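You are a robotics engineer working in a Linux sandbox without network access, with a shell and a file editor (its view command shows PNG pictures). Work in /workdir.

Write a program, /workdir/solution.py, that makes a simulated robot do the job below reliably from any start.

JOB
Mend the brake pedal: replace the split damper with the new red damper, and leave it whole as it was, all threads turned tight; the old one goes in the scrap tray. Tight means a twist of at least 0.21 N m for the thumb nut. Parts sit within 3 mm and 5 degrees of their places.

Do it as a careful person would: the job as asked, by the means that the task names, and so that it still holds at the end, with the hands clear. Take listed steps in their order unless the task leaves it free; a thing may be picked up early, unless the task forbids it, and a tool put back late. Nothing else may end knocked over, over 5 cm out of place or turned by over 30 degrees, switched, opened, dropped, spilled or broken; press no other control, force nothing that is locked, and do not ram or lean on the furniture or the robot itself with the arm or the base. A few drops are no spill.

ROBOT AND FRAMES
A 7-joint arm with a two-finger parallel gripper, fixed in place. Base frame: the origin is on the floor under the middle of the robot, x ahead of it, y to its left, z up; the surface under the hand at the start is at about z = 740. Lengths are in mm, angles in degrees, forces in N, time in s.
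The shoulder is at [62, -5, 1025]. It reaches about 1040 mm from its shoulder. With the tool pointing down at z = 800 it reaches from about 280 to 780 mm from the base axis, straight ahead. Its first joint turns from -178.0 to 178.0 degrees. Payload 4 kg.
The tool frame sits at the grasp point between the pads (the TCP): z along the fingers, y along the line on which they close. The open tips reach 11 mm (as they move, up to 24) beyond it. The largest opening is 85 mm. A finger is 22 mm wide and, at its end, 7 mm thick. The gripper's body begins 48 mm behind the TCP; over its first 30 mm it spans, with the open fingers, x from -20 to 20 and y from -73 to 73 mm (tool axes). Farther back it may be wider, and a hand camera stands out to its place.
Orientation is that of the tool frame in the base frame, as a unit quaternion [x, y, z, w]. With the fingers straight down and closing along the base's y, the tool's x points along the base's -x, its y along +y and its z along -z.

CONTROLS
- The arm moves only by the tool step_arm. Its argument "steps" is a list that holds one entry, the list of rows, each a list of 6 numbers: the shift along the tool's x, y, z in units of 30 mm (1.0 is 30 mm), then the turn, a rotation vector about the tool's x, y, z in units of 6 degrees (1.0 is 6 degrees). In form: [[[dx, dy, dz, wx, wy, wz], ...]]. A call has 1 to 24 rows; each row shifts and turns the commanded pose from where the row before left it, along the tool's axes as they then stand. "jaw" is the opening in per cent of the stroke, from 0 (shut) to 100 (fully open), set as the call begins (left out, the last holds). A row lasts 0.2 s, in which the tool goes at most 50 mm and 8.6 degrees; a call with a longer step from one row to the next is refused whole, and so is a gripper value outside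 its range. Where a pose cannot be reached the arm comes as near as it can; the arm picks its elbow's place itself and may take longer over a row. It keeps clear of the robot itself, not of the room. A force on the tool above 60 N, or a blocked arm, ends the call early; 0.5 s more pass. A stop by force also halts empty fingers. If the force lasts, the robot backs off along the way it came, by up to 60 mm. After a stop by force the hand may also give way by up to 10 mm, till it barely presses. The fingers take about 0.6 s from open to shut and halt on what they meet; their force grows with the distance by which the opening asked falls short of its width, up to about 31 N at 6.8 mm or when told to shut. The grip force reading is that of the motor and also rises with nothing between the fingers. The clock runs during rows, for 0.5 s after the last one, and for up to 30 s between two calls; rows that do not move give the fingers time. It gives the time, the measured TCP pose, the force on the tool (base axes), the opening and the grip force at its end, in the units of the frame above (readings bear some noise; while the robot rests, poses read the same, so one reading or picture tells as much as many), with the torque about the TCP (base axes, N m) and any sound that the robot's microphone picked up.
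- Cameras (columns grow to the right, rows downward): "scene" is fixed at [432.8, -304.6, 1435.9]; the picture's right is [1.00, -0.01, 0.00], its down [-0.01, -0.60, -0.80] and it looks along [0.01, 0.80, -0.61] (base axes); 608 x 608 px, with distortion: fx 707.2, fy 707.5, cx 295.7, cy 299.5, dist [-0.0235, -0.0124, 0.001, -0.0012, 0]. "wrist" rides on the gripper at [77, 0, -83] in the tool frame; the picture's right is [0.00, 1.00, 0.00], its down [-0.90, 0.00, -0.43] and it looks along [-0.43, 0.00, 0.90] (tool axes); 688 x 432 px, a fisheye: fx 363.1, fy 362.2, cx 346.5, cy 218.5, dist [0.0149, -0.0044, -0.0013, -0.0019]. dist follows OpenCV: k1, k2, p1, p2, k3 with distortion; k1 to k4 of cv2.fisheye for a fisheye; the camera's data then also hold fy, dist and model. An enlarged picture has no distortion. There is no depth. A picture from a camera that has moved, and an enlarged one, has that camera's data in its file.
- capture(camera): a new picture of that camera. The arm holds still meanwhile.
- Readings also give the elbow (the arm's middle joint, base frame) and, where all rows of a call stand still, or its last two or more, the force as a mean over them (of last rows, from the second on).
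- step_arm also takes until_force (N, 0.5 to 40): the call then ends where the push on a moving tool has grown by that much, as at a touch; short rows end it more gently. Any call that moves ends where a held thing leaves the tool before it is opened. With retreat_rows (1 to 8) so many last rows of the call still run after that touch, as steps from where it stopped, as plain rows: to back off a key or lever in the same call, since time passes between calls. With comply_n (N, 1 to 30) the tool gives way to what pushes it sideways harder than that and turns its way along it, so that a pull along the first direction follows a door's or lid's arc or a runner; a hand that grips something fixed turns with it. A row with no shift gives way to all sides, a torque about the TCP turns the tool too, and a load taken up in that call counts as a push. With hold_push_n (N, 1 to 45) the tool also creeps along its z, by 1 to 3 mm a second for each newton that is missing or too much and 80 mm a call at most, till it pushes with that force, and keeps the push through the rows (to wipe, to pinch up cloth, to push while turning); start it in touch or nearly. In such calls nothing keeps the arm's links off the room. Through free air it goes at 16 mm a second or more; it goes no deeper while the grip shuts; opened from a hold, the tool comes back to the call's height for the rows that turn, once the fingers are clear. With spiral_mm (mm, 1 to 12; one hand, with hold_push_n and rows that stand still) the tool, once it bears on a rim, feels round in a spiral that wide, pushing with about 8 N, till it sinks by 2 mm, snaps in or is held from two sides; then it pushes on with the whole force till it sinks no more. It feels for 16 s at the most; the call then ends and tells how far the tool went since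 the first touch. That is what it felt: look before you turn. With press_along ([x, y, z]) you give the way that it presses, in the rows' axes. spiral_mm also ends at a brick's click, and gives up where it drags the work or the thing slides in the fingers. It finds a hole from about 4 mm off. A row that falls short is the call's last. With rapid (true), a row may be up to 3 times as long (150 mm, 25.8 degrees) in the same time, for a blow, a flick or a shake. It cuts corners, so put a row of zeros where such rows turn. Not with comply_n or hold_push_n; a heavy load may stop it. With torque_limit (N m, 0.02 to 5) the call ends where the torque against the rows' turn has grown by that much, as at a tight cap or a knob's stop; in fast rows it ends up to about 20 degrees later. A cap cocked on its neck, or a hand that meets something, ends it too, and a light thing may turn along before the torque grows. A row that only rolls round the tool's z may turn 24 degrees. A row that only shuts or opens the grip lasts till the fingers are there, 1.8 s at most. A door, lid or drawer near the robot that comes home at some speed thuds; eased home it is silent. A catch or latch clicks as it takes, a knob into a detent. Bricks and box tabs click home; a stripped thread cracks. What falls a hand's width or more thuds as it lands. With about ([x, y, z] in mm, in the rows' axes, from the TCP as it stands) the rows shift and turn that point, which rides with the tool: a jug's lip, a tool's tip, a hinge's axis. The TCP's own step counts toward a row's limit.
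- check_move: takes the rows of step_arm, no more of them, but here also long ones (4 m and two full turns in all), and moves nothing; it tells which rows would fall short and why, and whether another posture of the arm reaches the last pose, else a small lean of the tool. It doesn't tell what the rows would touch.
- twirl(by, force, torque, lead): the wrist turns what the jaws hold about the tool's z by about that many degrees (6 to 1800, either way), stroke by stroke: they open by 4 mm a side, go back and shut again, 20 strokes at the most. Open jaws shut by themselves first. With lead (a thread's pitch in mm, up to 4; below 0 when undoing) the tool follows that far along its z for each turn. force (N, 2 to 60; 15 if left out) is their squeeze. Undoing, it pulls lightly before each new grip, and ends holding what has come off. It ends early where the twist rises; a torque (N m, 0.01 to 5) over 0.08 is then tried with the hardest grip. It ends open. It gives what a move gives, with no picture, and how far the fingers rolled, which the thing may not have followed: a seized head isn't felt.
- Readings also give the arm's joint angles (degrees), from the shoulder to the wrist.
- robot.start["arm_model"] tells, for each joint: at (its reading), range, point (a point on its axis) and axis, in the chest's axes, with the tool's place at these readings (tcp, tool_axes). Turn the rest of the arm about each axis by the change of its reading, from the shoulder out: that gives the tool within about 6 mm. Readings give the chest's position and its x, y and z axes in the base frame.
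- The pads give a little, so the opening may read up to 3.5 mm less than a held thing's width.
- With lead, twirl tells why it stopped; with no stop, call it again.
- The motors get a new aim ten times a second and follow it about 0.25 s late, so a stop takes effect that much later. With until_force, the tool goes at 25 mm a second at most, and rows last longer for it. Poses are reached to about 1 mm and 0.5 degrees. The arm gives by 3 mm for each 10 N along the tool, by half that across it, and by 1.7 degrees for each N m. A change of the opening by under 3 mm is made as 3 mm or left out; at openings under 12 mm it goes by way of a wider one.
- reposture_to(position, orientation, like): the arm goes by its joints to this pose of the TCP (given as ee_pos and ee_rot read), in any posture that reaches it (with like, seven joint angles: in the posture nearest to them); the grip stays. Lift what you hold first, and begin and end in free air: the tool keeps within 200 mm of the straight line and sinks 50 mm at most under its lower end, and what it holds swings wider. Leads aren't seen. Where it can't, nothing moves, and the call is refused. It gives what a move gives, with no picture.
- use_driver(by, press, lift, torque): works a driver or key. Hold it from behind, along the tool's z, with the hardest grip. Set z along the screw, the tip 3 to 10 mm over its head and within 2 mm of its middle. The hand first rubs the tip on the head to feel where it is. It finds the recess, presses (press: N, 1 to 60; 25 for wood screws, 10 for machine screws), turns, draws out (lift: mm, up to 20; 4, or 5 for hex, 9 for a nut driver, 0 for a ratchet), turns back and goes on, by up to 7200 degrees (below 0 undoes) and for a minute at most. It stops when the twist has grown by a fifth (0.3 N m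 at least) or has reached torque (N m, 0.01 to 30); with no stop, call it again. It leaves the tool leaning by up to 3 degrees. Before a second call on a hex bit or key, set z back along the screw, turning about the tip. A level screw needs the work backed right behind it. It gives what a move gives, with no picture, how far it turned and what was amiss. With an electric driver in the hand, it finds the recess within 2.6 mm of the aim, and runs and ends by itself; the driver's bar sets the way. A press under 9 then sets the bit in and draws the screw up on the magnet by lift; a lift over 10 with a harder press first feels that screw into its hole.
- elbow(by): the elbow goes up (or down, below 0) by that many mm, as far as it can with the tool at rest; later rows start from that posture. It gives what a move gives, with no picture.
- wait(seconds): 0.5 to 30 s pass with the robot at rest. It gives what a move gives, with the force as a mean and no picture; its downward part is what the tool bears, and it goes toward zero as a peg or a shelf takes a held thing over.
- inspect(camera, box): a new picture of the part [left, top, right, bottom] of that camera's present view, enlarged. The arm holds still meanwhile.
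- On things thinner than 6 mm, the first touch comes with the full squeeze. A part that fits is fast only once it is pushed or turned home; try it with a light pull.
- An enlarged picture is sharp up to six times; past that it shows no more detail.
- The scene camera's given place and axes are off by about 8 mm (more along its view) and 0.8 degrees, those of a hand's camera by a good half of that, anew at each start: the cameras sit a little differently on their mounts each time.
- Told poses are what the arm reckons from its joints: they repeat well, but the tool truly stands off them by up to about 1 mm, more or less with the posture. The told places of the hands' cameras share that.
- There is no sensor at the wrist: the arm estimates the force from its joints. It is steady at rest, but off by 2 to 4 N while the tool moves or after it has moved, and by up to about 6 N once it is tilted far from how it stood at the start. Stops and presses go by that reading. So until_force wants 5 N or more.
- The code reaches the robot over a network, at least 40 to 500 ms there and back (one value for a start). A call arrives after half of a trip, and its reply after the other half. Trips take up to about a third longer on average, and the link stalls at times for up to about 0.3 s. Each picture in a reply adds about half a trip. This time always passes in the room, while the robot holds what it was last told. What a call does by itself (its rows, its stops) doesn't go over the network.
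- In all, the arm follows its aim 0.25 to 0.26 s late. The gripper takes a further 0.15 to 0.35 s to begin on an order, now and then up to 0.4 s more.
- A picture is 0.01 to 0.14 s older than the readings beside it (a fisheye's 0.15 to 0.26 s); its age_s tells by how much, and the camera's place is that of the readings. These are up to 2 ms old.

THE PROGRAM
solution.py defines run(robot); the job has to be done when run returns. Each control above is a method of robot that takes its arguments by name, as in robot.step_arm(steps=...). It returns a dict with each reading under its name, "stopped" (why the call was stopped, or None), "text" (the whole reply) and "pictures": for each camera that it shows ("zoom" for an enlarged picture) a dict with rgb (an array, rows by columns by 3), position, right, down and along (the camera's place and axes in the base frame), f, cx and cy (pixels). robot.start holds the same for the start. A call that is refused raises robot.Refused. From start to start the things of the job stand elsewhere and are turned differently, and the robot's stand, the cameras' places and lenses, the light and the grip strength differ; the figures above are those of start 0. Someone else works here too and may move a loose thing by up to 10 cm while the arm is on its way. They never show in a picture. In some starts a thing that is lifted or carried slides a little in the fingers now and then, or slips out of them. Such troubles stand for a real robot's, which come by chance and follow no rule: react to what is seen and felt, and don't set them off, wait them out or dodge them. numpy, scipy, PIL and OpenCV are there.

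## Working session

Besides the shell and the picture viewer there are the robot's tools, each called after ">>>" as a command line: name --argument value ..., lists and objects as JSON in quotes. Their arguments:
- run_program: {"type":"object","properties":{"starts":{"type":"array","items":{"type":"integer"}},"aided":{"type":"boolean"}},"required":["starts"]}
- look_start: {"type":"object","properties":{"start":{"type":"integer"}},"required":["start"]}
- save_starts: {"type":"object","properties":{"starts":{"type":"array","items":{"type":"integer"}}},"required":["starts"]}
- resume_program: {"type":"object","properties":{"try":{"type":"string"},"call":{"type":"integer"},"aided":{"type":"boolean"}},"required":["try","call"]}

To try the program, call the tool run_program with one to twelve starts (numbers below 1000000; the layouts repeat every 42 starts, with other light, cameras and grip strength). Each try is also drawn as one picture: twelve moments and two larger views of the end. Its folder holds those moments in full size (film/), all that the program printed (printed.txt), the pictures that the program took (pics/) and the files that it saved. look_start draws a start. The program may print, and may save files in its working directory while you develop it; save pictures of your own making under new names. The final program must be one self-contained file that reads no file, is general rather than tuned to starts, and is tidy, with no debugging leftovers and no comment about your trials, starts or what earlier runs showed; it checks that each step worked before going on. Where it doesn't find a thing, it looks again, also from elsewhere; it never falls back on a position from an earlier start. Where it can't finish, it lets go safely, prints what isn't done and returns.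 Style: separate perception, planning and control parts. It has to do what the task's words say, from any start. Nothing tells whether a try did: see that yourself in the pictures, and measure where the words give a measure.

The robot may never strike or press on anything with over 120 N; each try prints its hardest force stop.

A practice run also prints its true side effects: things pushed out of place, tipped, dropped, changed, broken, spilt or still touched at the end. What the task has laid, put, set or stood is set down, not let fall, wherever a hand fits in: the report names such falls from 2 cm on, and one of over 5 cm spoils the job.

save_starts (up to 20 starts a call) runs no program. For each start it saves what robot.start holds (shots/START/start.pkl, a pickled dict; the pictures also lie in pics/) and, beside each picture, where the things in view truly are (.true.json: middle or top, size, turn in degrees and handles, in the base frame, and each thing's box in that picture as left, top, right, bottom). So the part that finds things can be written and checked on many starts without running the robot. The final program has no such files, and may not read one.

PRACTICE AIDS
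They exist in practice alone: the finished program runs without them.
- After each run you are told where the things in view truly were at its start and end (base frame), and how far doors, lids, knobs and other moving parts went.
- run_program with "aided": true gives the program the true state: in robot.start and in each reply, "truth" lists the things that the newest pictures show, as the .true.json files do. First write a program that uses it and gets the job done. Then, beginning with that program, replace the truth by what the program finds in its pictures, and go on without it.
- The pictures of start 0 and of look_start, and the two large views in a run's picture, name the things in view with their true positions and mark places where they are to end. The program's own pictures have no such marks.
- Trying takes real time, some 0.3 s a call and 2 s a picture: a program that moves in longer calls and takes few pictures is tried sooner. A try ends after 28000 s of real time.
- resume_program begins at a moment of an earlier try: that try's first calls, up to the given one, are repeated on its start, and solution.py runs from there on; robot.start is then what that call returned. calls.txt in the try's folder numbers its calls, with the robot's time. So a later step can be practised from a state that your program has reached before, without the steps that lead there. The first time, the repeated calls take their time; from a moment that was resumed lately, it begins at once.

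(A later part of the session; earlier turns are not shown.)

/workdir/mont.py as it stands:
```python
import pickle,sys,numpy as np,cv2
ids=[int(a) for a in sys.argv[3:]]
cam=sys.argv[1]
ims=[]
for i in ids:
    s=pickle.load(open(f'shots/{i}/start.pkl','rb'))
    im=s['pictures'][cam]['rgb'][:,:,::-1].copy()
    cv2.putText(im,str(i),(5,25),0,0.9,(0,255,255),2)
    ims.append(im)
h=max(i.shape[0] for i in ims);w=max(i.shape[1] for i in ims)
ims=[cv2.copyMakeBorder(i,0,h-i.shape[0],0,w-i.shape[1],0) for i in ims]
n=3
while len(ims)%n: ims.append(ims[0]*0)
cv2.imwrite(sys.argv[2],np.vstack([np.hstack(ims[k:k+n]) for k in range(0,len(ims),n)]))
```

View /workdir/view/a.png

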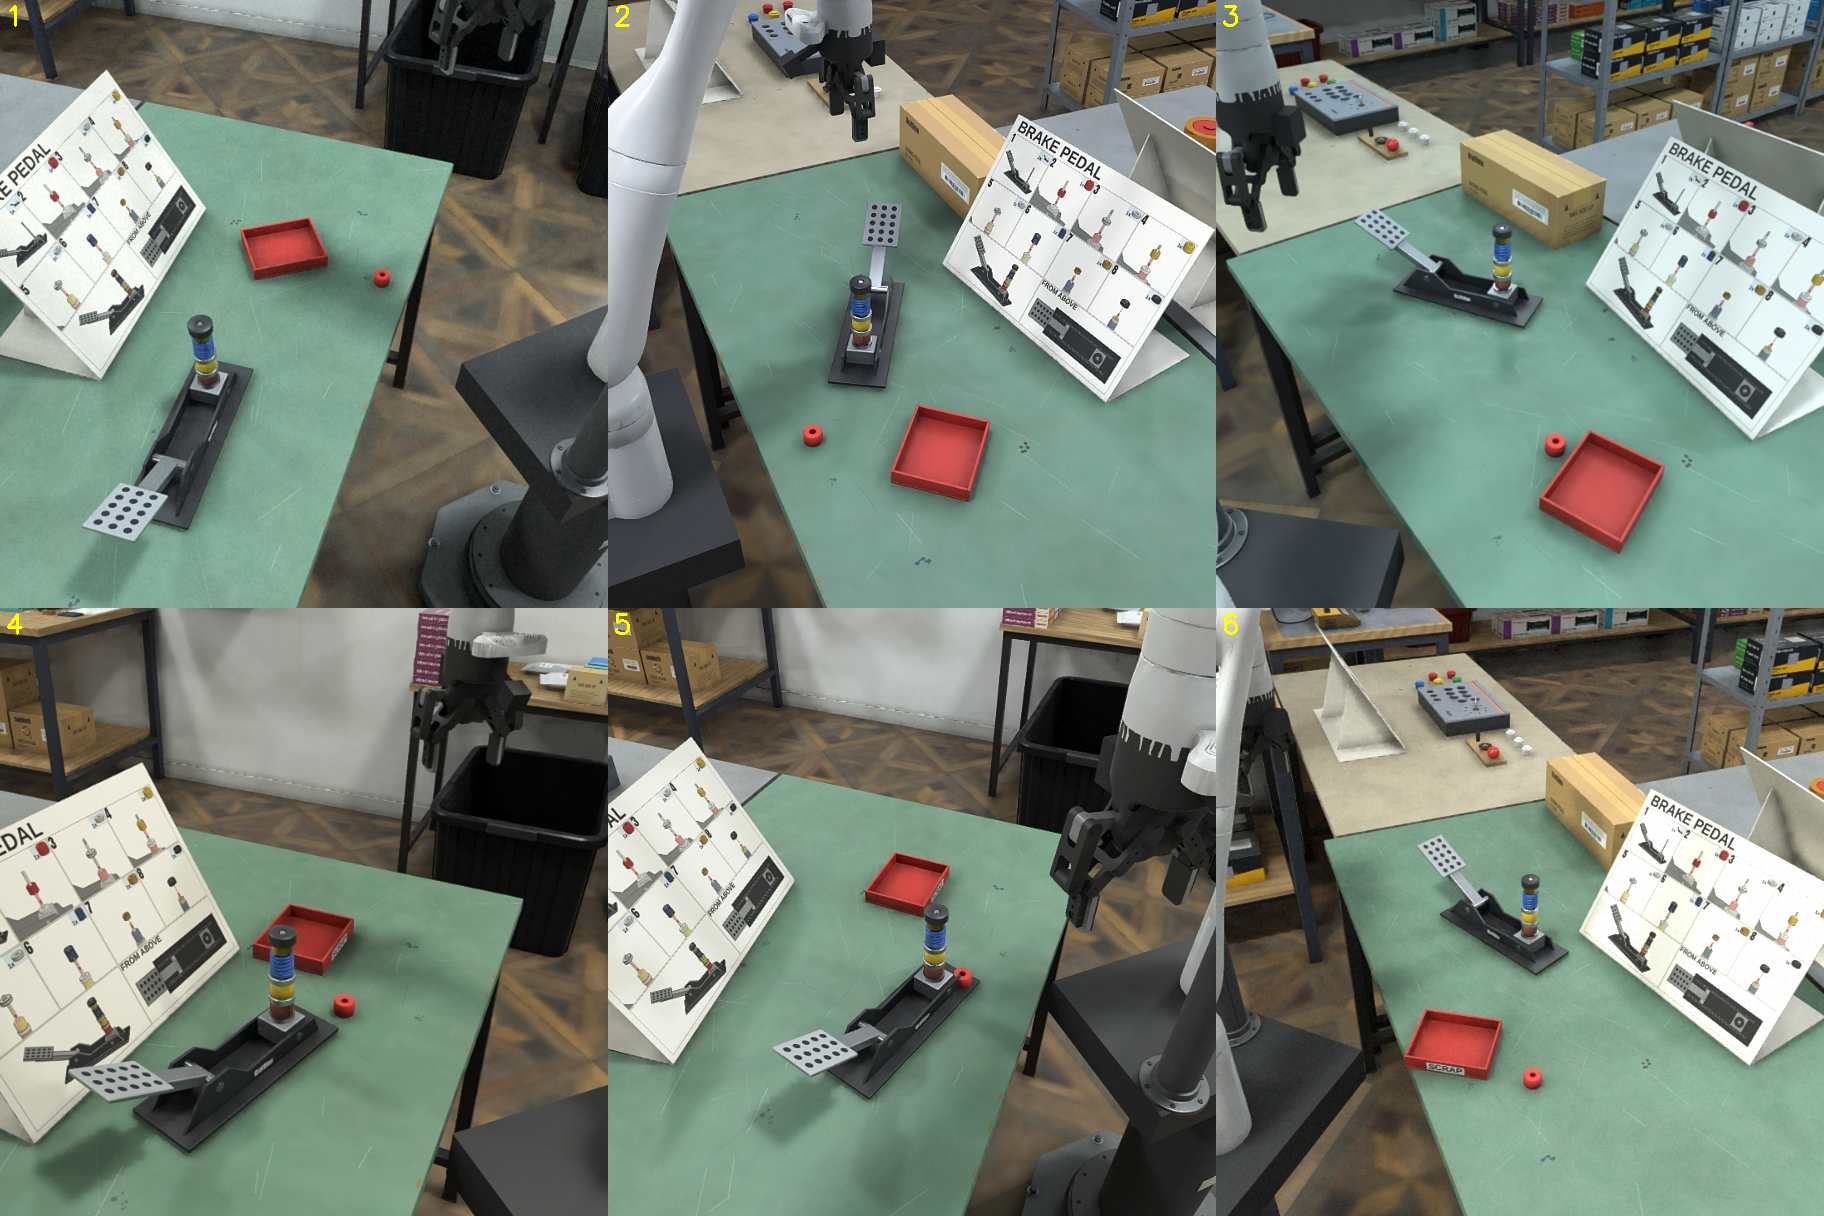

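View /workdir/view/b.png

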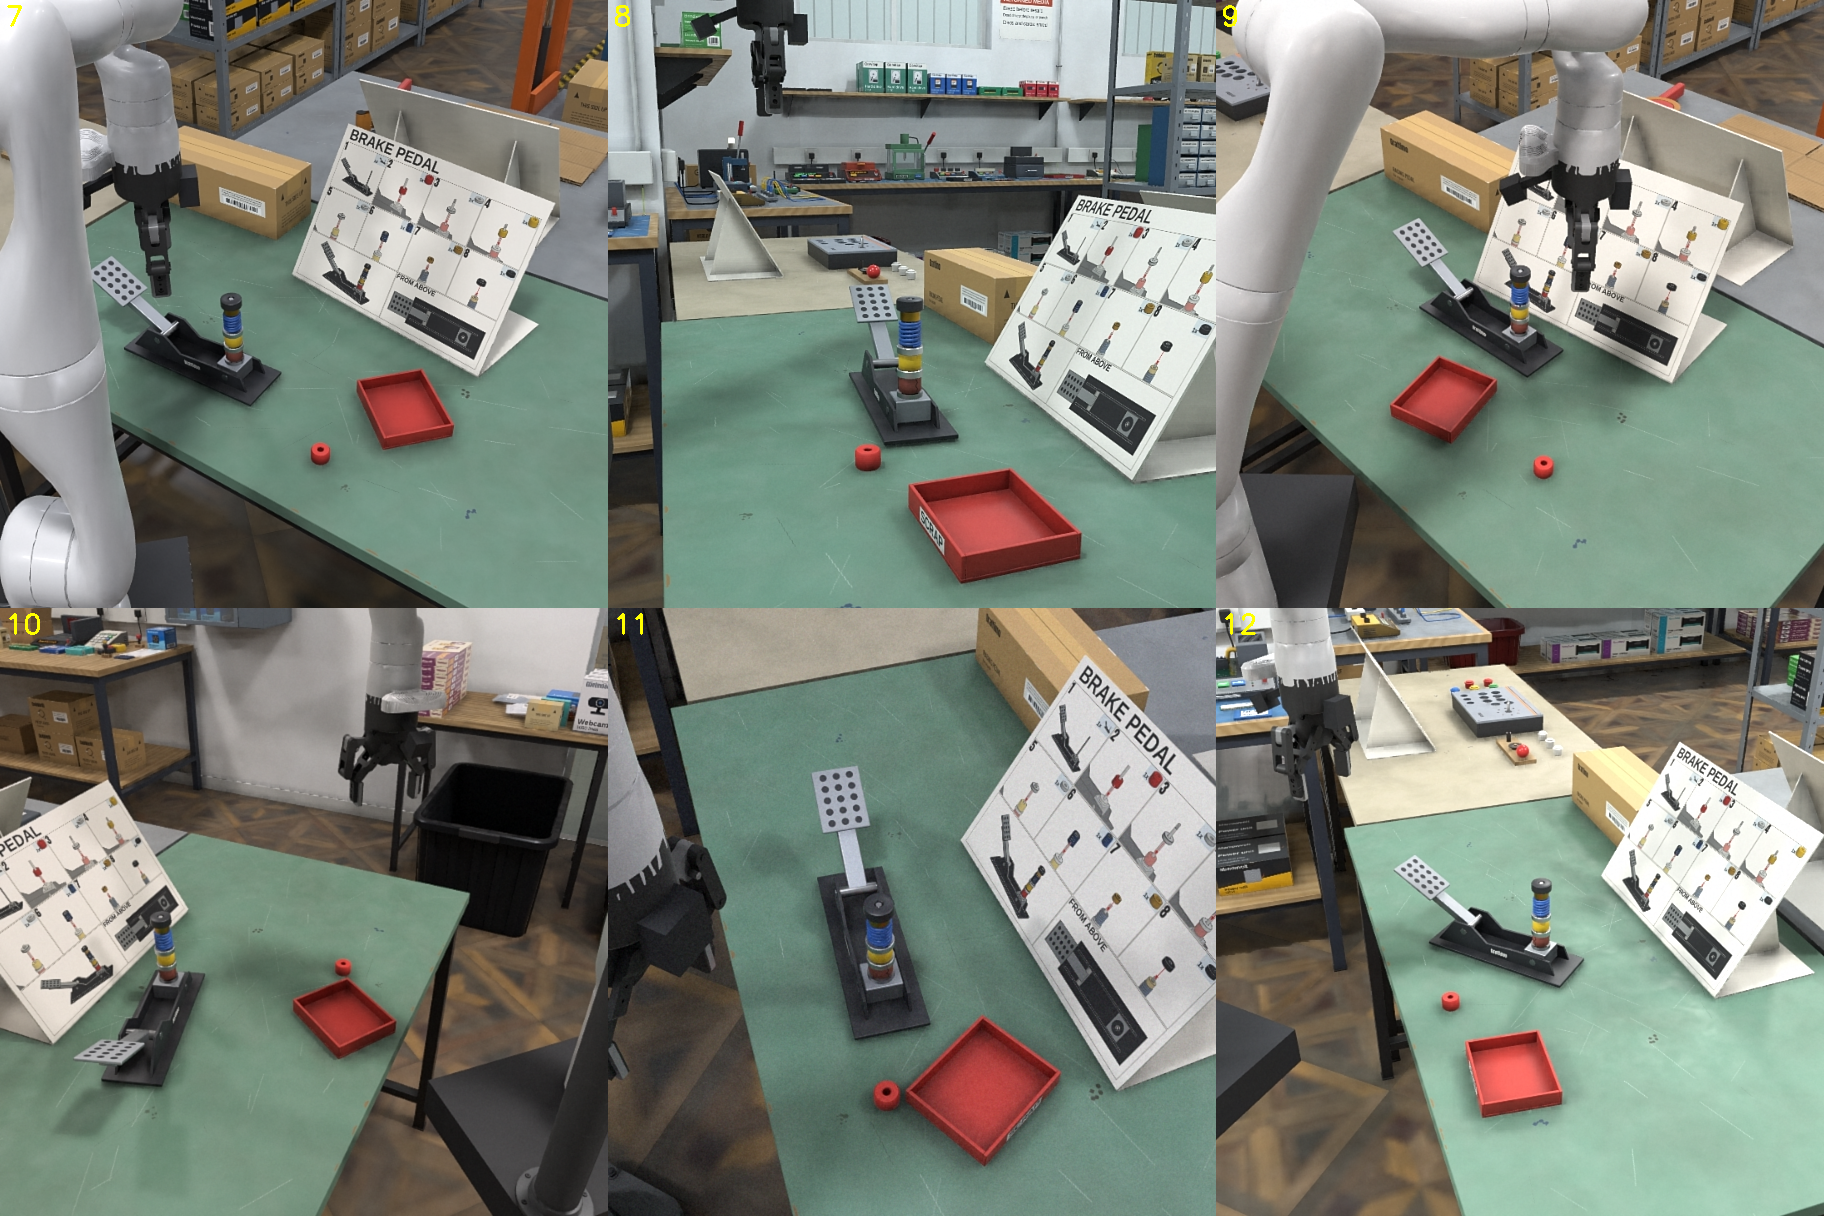

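```bash
cd /workdir; python3 mont.py scene view/a.png 20 25 14 15 23 31; python3 mont.py wrist view/b.png 1 3 5 13 20 25 10 37 15; for i in 20 25; do python3 -c "
import json
for t in json.load(open('shots/$i/pics/000_scene.true.json'))['things']:
    if t['name'] in ('red damper','brake pedal','scrap tray'): print(t)"; done;  python3 -c "
import json
for i in (2,9,14,15,23,31):
  for t in json.load(open(f'shots/{i}/pics/000_scene.true.json'))['things']+json.load(open(f'shots/{i}/pics/000_wrist.true.json'))['things']:
    if t['name'].startswith('leaf'): print(i,t)"
```

```text
{'name': 'brake pedal', 'centre': [290.0, 421.0, 820.0], 'size': [336.0, 90.0, 161.0], 'yaw': -41.0, 'tilt': 0, 'foot_top_z': [740.0, 901.0], 'box': [291, 315, 398, 472]}
{'name': 'red damper', 'centre': [325.0, 390.0, 759.0], 'size': [28.0, 27.0, 20.0], 'yaw': -43.0, 'tilt': 0, 'foot_top_z': [749.0, 769.0], 'box': [347, 394, 363, 412]}
{'name': 'scrap tray', 'top': [566.0, 368.0, 744.0], 'size': [118.0, 98.0], 'yaw': -45.0}
{'name': 'brake pedal', 'centre': [258.0, 468.0, 820.0], 'size': [336.0, 90.0, 161.0], 'yaw': -26.0, 'tilt': 0, 'foot_top_z': [740.0, 901.0], 'box': [204, 299, 384, 486]}
{'name': 'red damper', 'centre': [350.0, 307.0, 753.0], 'size': [28.0, 27.0, 20.0], 'yaw': 57.0, 'tilt': 90, 'foot_top_z': [736.0, 771.0], 'box': [405, 369, 426, 390]}
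{'name': 'scrap tray', 'top': [566.0, 368.0, 744.0], 'size': [118.0, 98.0], 'yaw': -45.0}
{'name': 'scrap tray', 'centre': [566.0, 368.0, 752.0], 'size': [130.0, 110.0, 25.0], 'yaw': -45.0, 'tilt': 0, 'foot_top_z': [740.0, 765.0], 'box': [329, 248, 427, 321]}
2 {'name': 'leaflet', 'centre': [796.0, 93.0, 873.0], 'size': [420.0, 193.0, 265.0], 'yaw': -81.0, 'tilt': 0, 'foot_top_z': [740.0, 1005.0], 'box': [334, 114, 607, 404]}
2 {'name': 'leaflet', 'centre': [796.0, 93.0, 873.0], 'size': [420.0, 193.0, 265.0], 'yaw': -81.0, 'tilt': 0, 'foot_top_z': [740.0, 1005.0], 'box': [52, 250, 393, 509]}
9 {'name': 'leaflet', 'centre': [530.0, 615.0, 873.0], 'size': [420.0, 193.0, 265.0], 'yaw': -38.0, 'tilt': 0, 'foot_top_z': [740.0, 1005.0], 'box': [256, 145, 528, 384]}
9 {'name': 'leaflet', 'centre': [530.0, 615.0, 873.0], 'size': [420.0, 193.0, 265.0], 'yaw': -38.0, 'tilt': 0, 'foot_top_z': [740.0, 1005.0], 'box': [424, -15, 744, 447]}
14 {'name': 'leaflet', 'centre': [630.0, 556.0, 873.0], 'size': [420.0, 193.0, 265.0], 'yaw': -36.0, 'tilt': 0, 'foot_top_z': [740.0, 1005.0], 'box': [76, 126, 245, 341]}
14 {'name': 'leaflet', 'centre': [630.0, 556.0, 873.0], 'size': [420.0, 193.0, 265.0], 'yaw': -36.0, 'tilt': 0, 'foot_top_z': [740.0, 1005.0], 'box': [382, 80, 755, 521]}
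15 {'name': 'leaflet', 'centre': [766.0, 122.0, 873.0], 'size': [420.0, 193.0, 265.0], 'yaw': -88.0, 'tilt': 0, 'foot_top_z': [740.0, 1005.0], 'box': [-20, 137, 242, 410]}
15 {'name': 'leaflet', 'centre': [766.0, 122.0, 873.0], 'size': [420.0, 193.0, 265.0], 'yaw': -88.0, 'tilt': 0, 'foot_top_z': [740.0, 1005.0], 'box': [346, 250, 669, 503]}
23 {'name': 'leaflet', 'centre': [513.0, 622.0, 873.0], 'size': [420.0, 193.0, 265.0], 'yaw': -43.0, 'tilt': 0, 'foot_top_z': [740.0, 1005.0], 'box': [264, 153, 504, 388]}
23 {'name': 'leaflet', 'centre': [513.0, 622.0, 873.0], 'size': [420.0, 193.0, 265.0], 'yaw': -43.0, 'tilt': 0, 'foot_top_z': [740.0, 1005.0], 'box': [360, 150, 722, 495]}
31 {'name': 'leaflet', 'centre': [793.0, 126.0, 873.0], 'size': [420.0, 193.0, 265.0], 'yaw': -87.0, 'tilt': 0, 'foot_top_z': [740.0, 1005.0], 'box': [-20, 77, 252, 440]}
31 {'name': 'leaflet', 'centre': [793.0, 126.0, 873.0], 'size': [420.0, 193.0, 265.0], 'yaw': -87.0, 'tilt': 0, 'foot_top_z': [740.0, 1005.0], 'box': [216, 255, 627, 503]}
```

View /workdir/view/a.png

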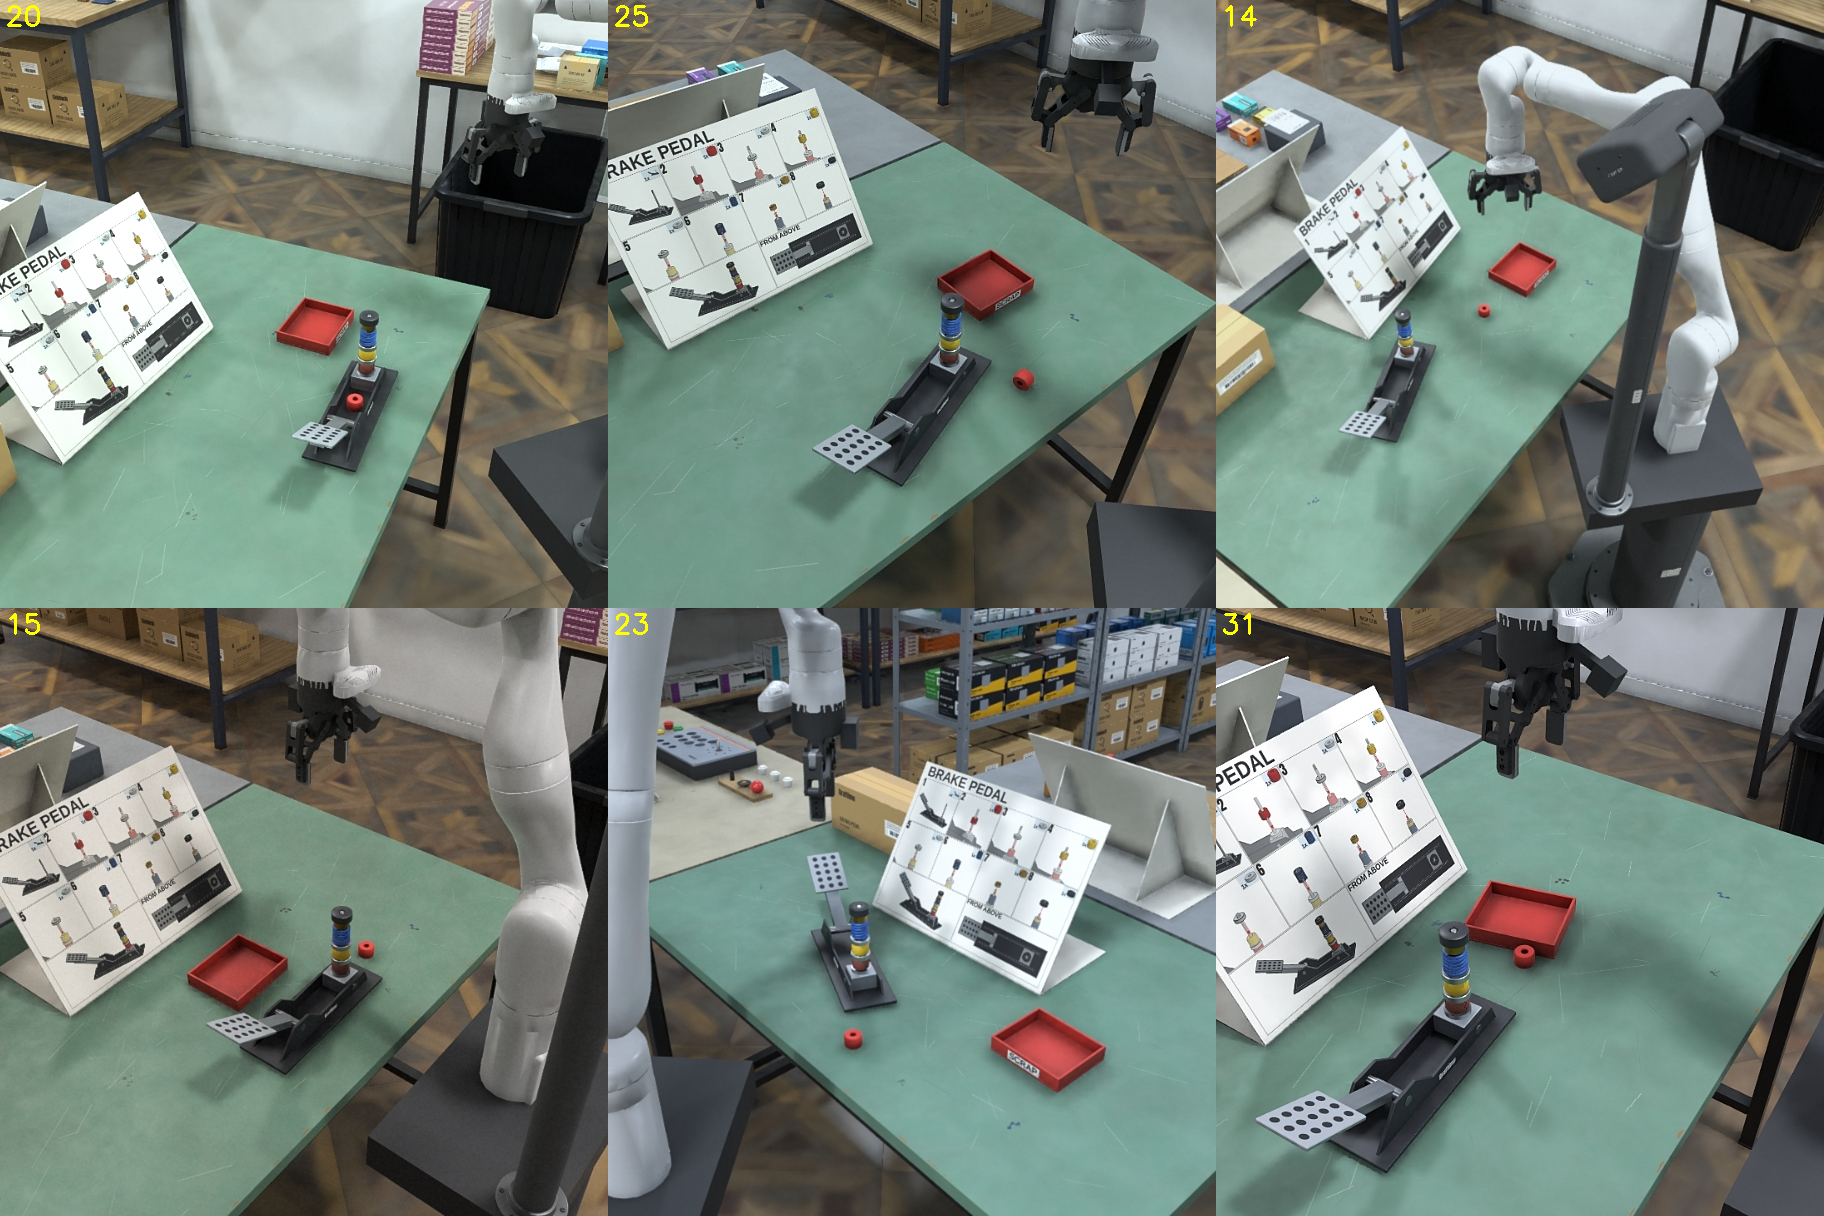

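View /workdir/view/b.png

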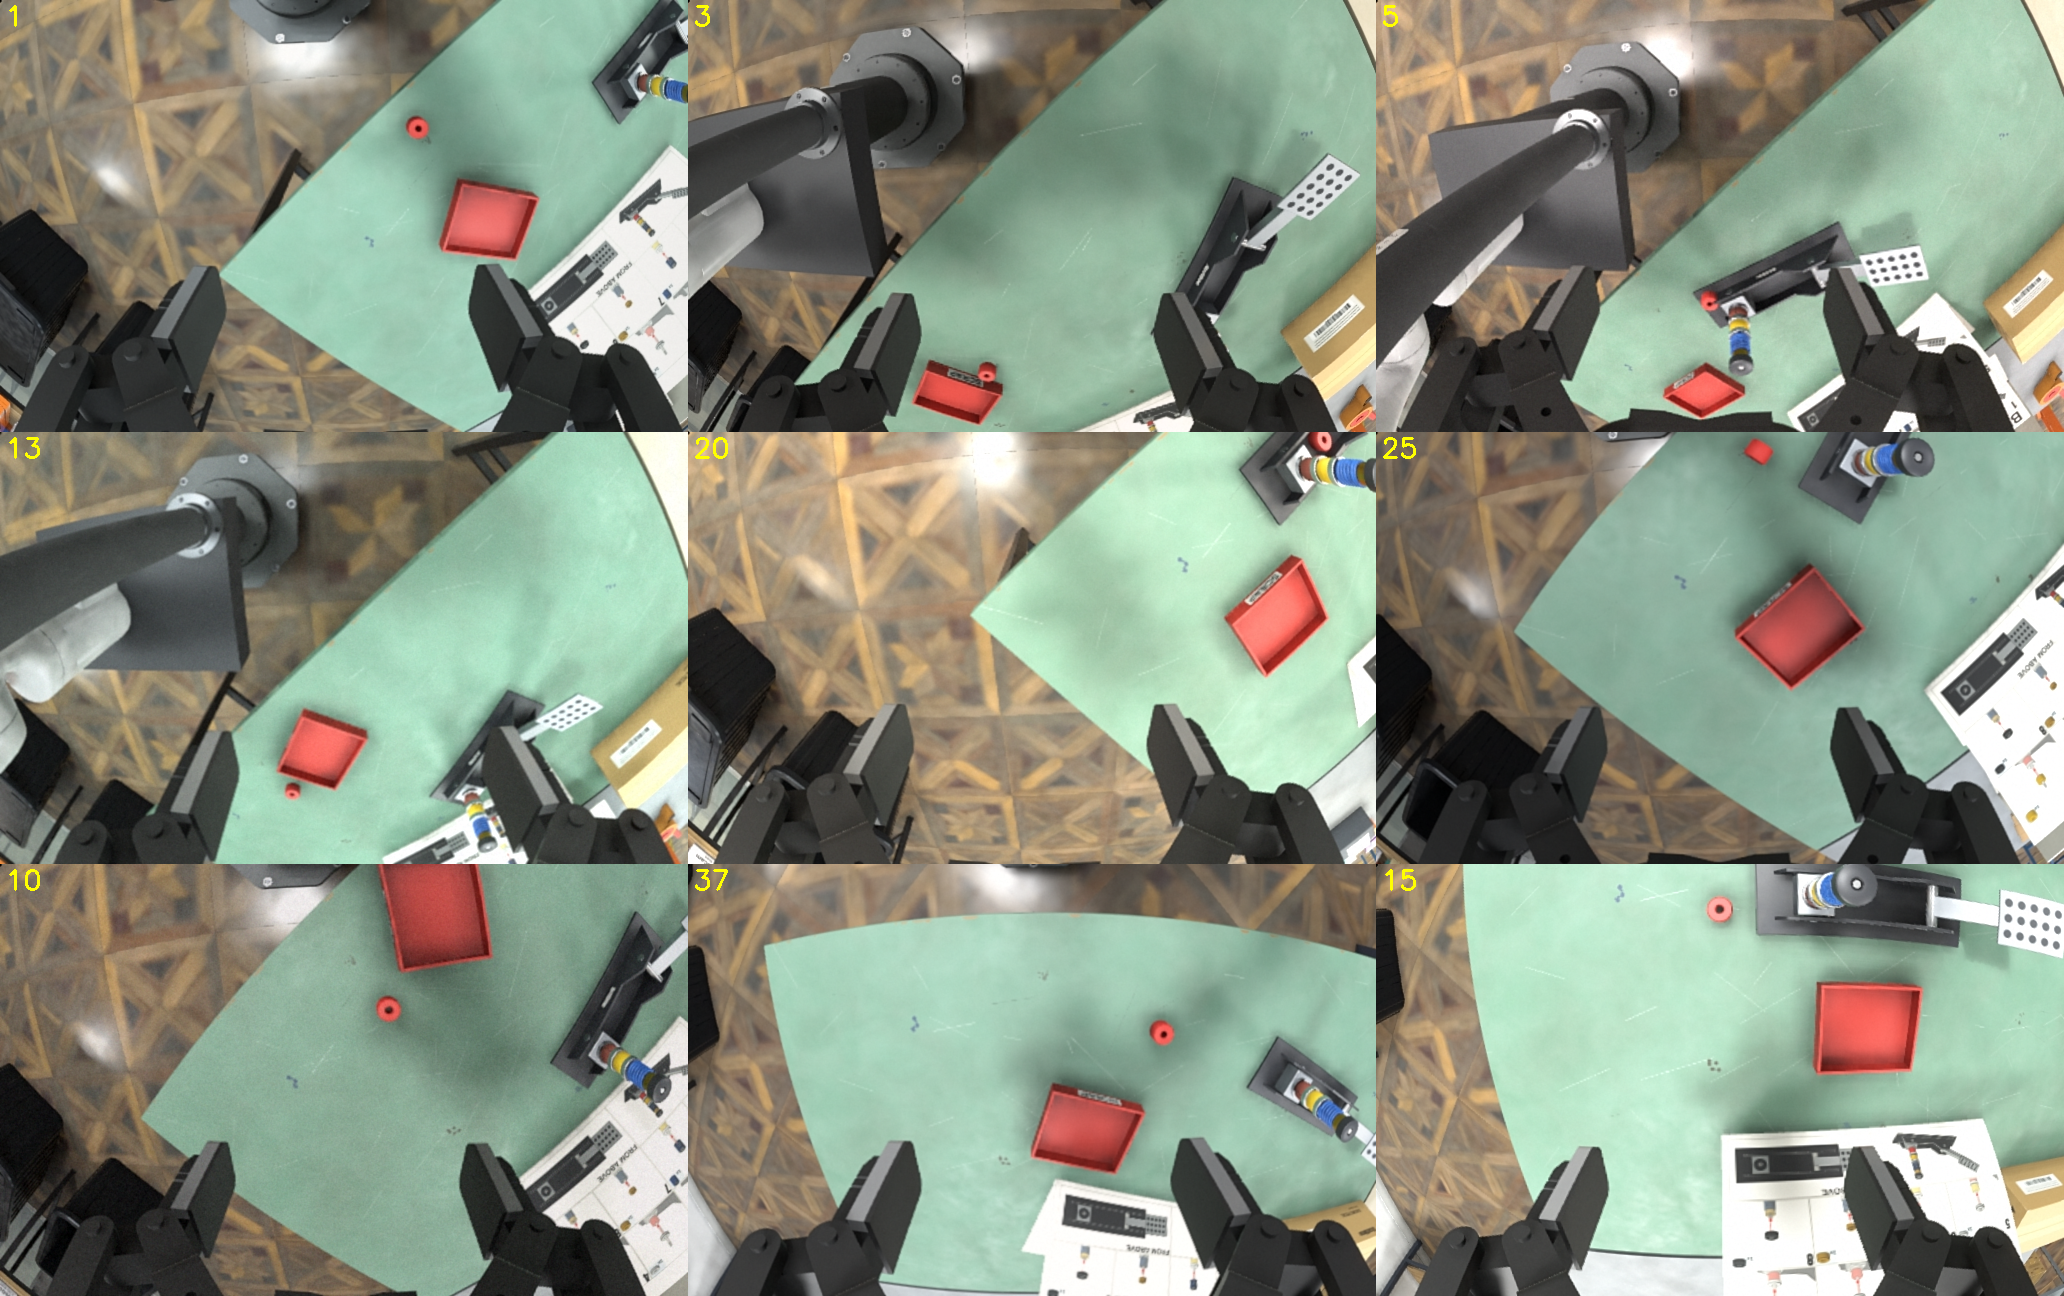

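```bash
cd /workdir; cat > lib0.py <<'E'
import numpy as np, pickle
from scipy.spatial.transform import Rotation as Rot
def pose(r): return np.array(r['ee_pos'],float), Rot.from_quat(r['ee_rot']).as_matrix()
def tool_frame(az, tilt):
    """fingers point down, leaning by tilt toward azimuth az; camera (tool x) on the +az / upper side"""
    a=np.radians(az); t=np.radians(tilt)
    h=np.array([np.cos(a),np.sin(a),0]); up=np.array([0,0,1.])
    z=h*np.sin(t)-up*np.cos(t); x=h*np.cos(t)+up*np.sin(t)
    return np.column_stack([x,np.cross(z,x),z])
def rows_to(p0,R0,p1,R1,step=30,turn=8):
    rv=Rot.from_matrix(R0.T@R1).as_rotvec()
    n=int(max(1,np.ceil(np.linalg.norm(p1-p0)/step),np.ceil(np.degrees(np.linalg.norm(rv))/turn)))
    rows=[];R=R0
    for i in range(n):
        d=R.T@(p1-p0)/n
        rows.append(list(d/30)+list(np.degrees(rv)/n/6))
        R=R@Rot.from_rotvec(rv/n).as_matrix()
    return [[float(v) for v in r] for r in rows]
class Arm:
    def __init__(s,robot): s.r=robot; s.last=robot.start
    def go(s,p,R=None,step=30,turn=8,**kw):
        p0,R0=pose(s.last)
        if R is None: R=R0
        rows=rows_to(p0,R0,np.array(p,float),R,step,turn)
        for k in range(0,len(rows),24):
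            s.last=s.r.step_arm(steps=[rows[k:k+24]],**kw)
            if s.last['stopped']: break
        p1,R1=pose(s.last)
        print('go',np.round(p,1),'err',np.round(p1-p,1),round(np.degrees(Rot.from_matrix(R.T@R1).magnitude()),2),'t',s.last['t'],'F',s.last['ft_force'],'w',s.last['gripper_width'],s.last['grasp_force'],'q',s.last['joint angles'],s.last['stopped'])
        return s.last
    def jaw(s,j):
        s.last=s.r.step_arm(steps=[[[0]*6]],jaw=j)
        print('jaw',j,'w',s.last['gripper_width'],s.last['grasp_force'],'t',s.last['t'],s.last['ft_force'])
        return s.last
def project(c,P):
    P=np.atleast_2d(P)-np.array(c['position']); X=P@np.array([c['right'],c['down'],c['along']]).T
    x=X[:,0]/X[:,2];y=X[:,1]/X[:,2]
    m=c.get('model'); k=c.get('dist')
    if m=='fisheye':
        r=np.hypot(X[:,0],X[:,1])+1e-12; th=np.arctan2(r,X[:,2]); t2=th*th
        d=th*(1+t2*(k[0]+t2*(k[1]+t2*(k[2]+t2*k[3])))); x=X[:,0]/r*d;y=X[:,1]/r*d
    elif k is not None:
        r2=x*x+y*y; g=1+r2*(k[0]+r2*(k[1]+r2*k[4])); x,y=x*g+2*k[2]*x*y+k[3]*(r2+2*x*x),y*g+k[2]*(r2+2*y*y)+2*k[3]*x*y
    return np.column_stack([c['cx']+c['f']*x,c['cy']+c.get('fy',c['f'])*y])
def zoom(robot,cam,c,P,half):
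    u,v=project(c,P)[0]
    h,w=c['rgb'].shape[:2]
    box=[int(max(0,u-half)),int(max(0,v-half)),int(min(w,u+half)),int(min(h,v+half))]
    r=robot.inspect(camera=cam,box=box); return r
def thing(r,name):
    return [t for t in r['truth'] if t['name']==name and 'centre' in t]
E
cat lib0.py > solution.py; cat >> solution.py <<'E'
def run(robot):
    a=Arm(robot)
    print(robot.start.keys())
    sc=robot.start['pictures']['scene']
    rod=np.array(thing(robot.start,'thumb nut')[0]['centre'])
    r=zoom(robot,'scene',sc,[rod[0],rod[1],840],60)
    print(r['text']); print({k:(v if k!='rgb' else v.shape) for k,v in r['pictures']['zoom'].items()})
    r=robot.inspect(camera='scene',box=[370,190,608,480])
    p,R=pose(robot.start)
    r=a.go([430,-60,900],R)
    print(r['text']); print(r.keys(), r['pictures'].keys())
    r=zoom(robot,'scene',sc,[430,-60,980],150)
    r=a.go([480,-100,850],tool_frame(180,0))
    r=zoom(robot,'scene',sc,[480,-100,940],130)
    r=a.go([480,-100,850],tool_frame(90,0))
    r=zoom(robot,'scene',sc,[480,-100,940],130)
    a.jaw(35)
    r=zoom(robot,'scene',sc,[480,-100,940],130)
    a.jaw(100)
    r=a.go([480,-100,850],tool_frame(90,60))
    r=a.go([rod[0],rod[1]-50,870],tool_frame(90,60))
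    r=robot.capture(camera='wrist'); print(r['text'])
    c=r['pictures']['wrist']
    r=zoom(robot,'wrist',c,[rod[0],rod[1],850],170)
    print({k:(v if k!='rgb' else v.shape) for k,v in r['pictures']['zoom'].items()})
    r=robot.capture(camera='scene')
E
```

```text
(no output)
```

>>> run_program --starts '[8]' --aided true

```text
start 8: the program ran to its end; ended at 15 s after 16 calls; force stops 0; side effects: none; picture: runs/004_start8/film.png
truly, at the start (base frame, mm): brake pedal middle [533.0, 126.0, 820.0], turned -95.0 degrees; red damper middle [443.0, -76.0, 750.0], turned -80.0 degrees; spacer middle [523.0, 18.0, 810.0], turned -95.0 degrees; yellow damper middle [523.0, 18.0, 825.0], turned -95.0 degrees; spacer middle [523.0, 18.0, 839.0], turned -95.0 degrees; coil spring middle [523.0, 18.0, 860.0], turned -95.0 degrees; brass collar middle [523.0, 18.0, 882.0], turned -95.0 degrees; thumb nut middle [523.0, 18.0, 895.0], turned -95.0 degrees; split damper middle [523.0, 18.0, 796.0], turned -95.0 degrees; scrap tray top [510.0, -240.0, 744.0], turned -90.0 degrees
truly, at the end (base frame, mm): brake pedal middle [533.0, 126.0, 820.0], turned -95.0 degrees; red damper middle [443.0, -76.0, 750.0], turned -80.0 degrees; spacer middle [523.0, 18.0, 810.0], turned -95.0 degrees; yellow damper middle [523.0, 18.0, 825.0], turned -95.0 degrees; spacer middle [523.0, 18.0, 839.0], turned -95.0 degrees; coil spring middle [523.0, 18.0, 860.0], turned -95.0 degrees; brass collar middle [523.0, 18.0, 882.0], turned -95.0 degrees; thumb nut middle [523.0, 18.0, 895.0], turned -95.0 degrees; split damper middle [523.0, 18.0, 796.0], turned -95.0 degrees; scrap tray top [510.0, -240.0, 744.0], turned -90.0 degrees; scrap tray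 middle [510.0, -240.0, 752.0], turned -90.0 degrees; leaflet middle [799.0, -2.0, 873.0], turned -94.0 degrees
dict_keys(['stopped', 'text', 't', 'ee_pos', 'ee_rot', 'ft_force', 'moment', 'gripper_width', 'grasp_force', 'joint angles', 'elbow', 'chest position', 'chest axes', 'truth', 'pictures', 'arm_model'])
5.06 times; it has an f, cx and cy of its own
{'position': array([ 247.6, -766.9, 1075. ]), 'right': array([ 0.95  , -0.3124,  0.    ]), 'down': array([-0.0687, -0.209 , -0.9755]), 'along': array([ 0.3047,  0.9267, -0.22  ]), 'f': 3599.0, 'cx': 236.5, 'cy': 114.0, 'age_s': 0.036, 'rgb': (608, 608, 3)}
go [430 -60 900] err [-0.6 -0.5  0.2] 0.11 t 3.4 F [-0.3, -0.5, -0.6] w 85.2 0.0 q [-31.2, 22.5, -28.4, 111.7, 13.7, 49.1, 175.6] None
t: 3.4
ee_pos: [429.4, -60.5, 900.2]
ee_rot: [0.0, 1.0, 0.002, 0.0]
ft_force: [-0.3, -0.5, -0.6]
moment: [0.18, -0.09, -0.03]
gripper_width: 85.2
grasp_force: 0.0
joint angles: [-31.2, 22.5, -28.4, 111.7, 13.7, 49.1, 175.6]
elbow: [192.0, -87.2, 1415.0]
joints allow a turn about the tool's z of: [360.0, -60.0]
chest position: [-0.0, -0.1, 1024.8]
chest axes: [[1.0, 0.0, 0.0], [0.0, 1.0, 0.0], [0.0, 0.0, 1.0]]
dict_keys(['stopped', 'text', 't', 'ee_pos', 'ee_rot', 'ft_force', 'moment', 'gripper_width', 'grasp_force', 'joint angles', 'elbow', "joints allow a turn about the tool's z of", 'chest position', 'chest axes', 'truth', 'pictures']) dict_keys([])
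go [ 480 -100  850] err [ 0.3 -0.8 -0.5] 0.2 t 4.8 F [-0.3, 0.4, 1.1] w 85.2 0.0 q [-40.1, 37.5, -39.8, 104.4, 30.7, 49.5, 165.4] None
go [ 480 -100  850] err [0.7 0.3 0.5] 0.26 t 7.9 F [0.0, -1.6, 0.1] w 85.2 0.1 q [-24.4, 31.9, -15.9, 105.2, 12.2, 44.4, 92.0] None
jaw 35 w 29.7 0.0 t 9.4 [-0.7, -1.2, 0.2]
jaw 100 w 85.2 0.1 t 11.0 [-0.5, -1.3, 0.2]
go [ 480 -100  850] err [ 0.6 -0.3  0.9] 0.27 t 13.2 F [-3.3, -1.0, 0.8] w 85.2 0.0 q [-60.8, 65.0, -37.4, 81.1, -15.0, 77.1, 129.6] None
go [523. -32. 870.] err [ 0.1  0.  -0.9] 0.21 t 14.4 F [-3.0, -0.3, 1.4] w 85.2 0.0 q [-53.5, 63.0, -39.0, 82.8, -19.4, 71.5, 125.0] None
taken
{'position': array([522.7, -65.3, 977.3]), 'right': array([1.0e+00, 1.9e-03, 2.0e-04]), 'down': array([ 0.0016, -0.8258, -0.5639]), 'along': array([-0.0009,  0.5639, -0.8258]), 'f': 624.2, 'cx': 342.6, 'cy': 328.5, 'age_s': 0.198, 'rgb': (688, 688, 3)}
```

```bash
cd /workdir; ls -R runs/004_start8; cat runs/004_start8/calls.txt; cat > mp.py <<'E'
import sys,cv2,numpy as np
# mp.py out ncols height files...
out=sys.argv[1];n=int(sys.argv[2]);H=int(sys.argv[3]);ims=[]
for f in sys.argv[4:]:
    im=cv2.imread(f); s=H/im.shape[0]
    im=cv2.resize(im,None,fx=s,fy=s,interpolation=cv2.INTER_AREA if s<1 else cv2.INTER_CUBIC)
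    cv2.putText(im,f.split('/')[-1][:-4],(3,14),0,0.5,(0,255,255),1); ims.append(im)
w=max(i.shape[1] for i in ims);h=max(i.shape[0] for i in ims)
ims=[cv2.copyMakeBorder(i,0,h-i.shape[0],0,w-i.shape[1],0) for i in ims]
while len(ims)%n: ims.append(ims[0]*0)
cv2.imwrite(out,np.vstack([np.hstack(ims[k:k+n]) for k in range(0,len(ims),n)]))
E
python3 mp.py view/a.png 3 608 $(ls runs/004_start8/pics/*.png | grep -v 000_)
```

```text
runs/004_start8:
calls.txt
film
film.png
pics
printed.txt
solution.py

runs/004_start8/film:
00_0s.png
01_0s.png
02_8s.png
03_8s.png
04_8s.png
05_13s.png
06_13s.png
07_15s.png
08_15s.png
09_15s.png
10_15s.png
11_15s.png

runs/004_start8/pics:
000_scene.json
000_scene.png
000_wrist.json
000_wrist.png
001_zoom.json
001_zoom.png
002_zoom.json
002_zoom.png
004_zoom.json
004_zoom.png
006_zoom.json
006_zoom.png
009_zoom.json
009_zoom.png
011_zoom.json
011_zoom.png
016_wrist.json
016_wrist.png
017_zoom.json
017_zoom.png
018_scene.json
018_scene.png
1 0.1 s inspect
2 0.2 s inspect
3 3.4 s step_arm
4 3.5 s inspect
5 4.8 s step_arm
6 4.9 s inspect
7 7.9 s step_arm
8 8.0 s inspect
9 9.4 s step_arm
10 9.4 s inspect
11 11.0 s step_arm
12 13.2 s step_arm
13 14.4 s step_arm
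14 14.4 s capture
15 14.5 s inspect
16 14.7 s capture
```

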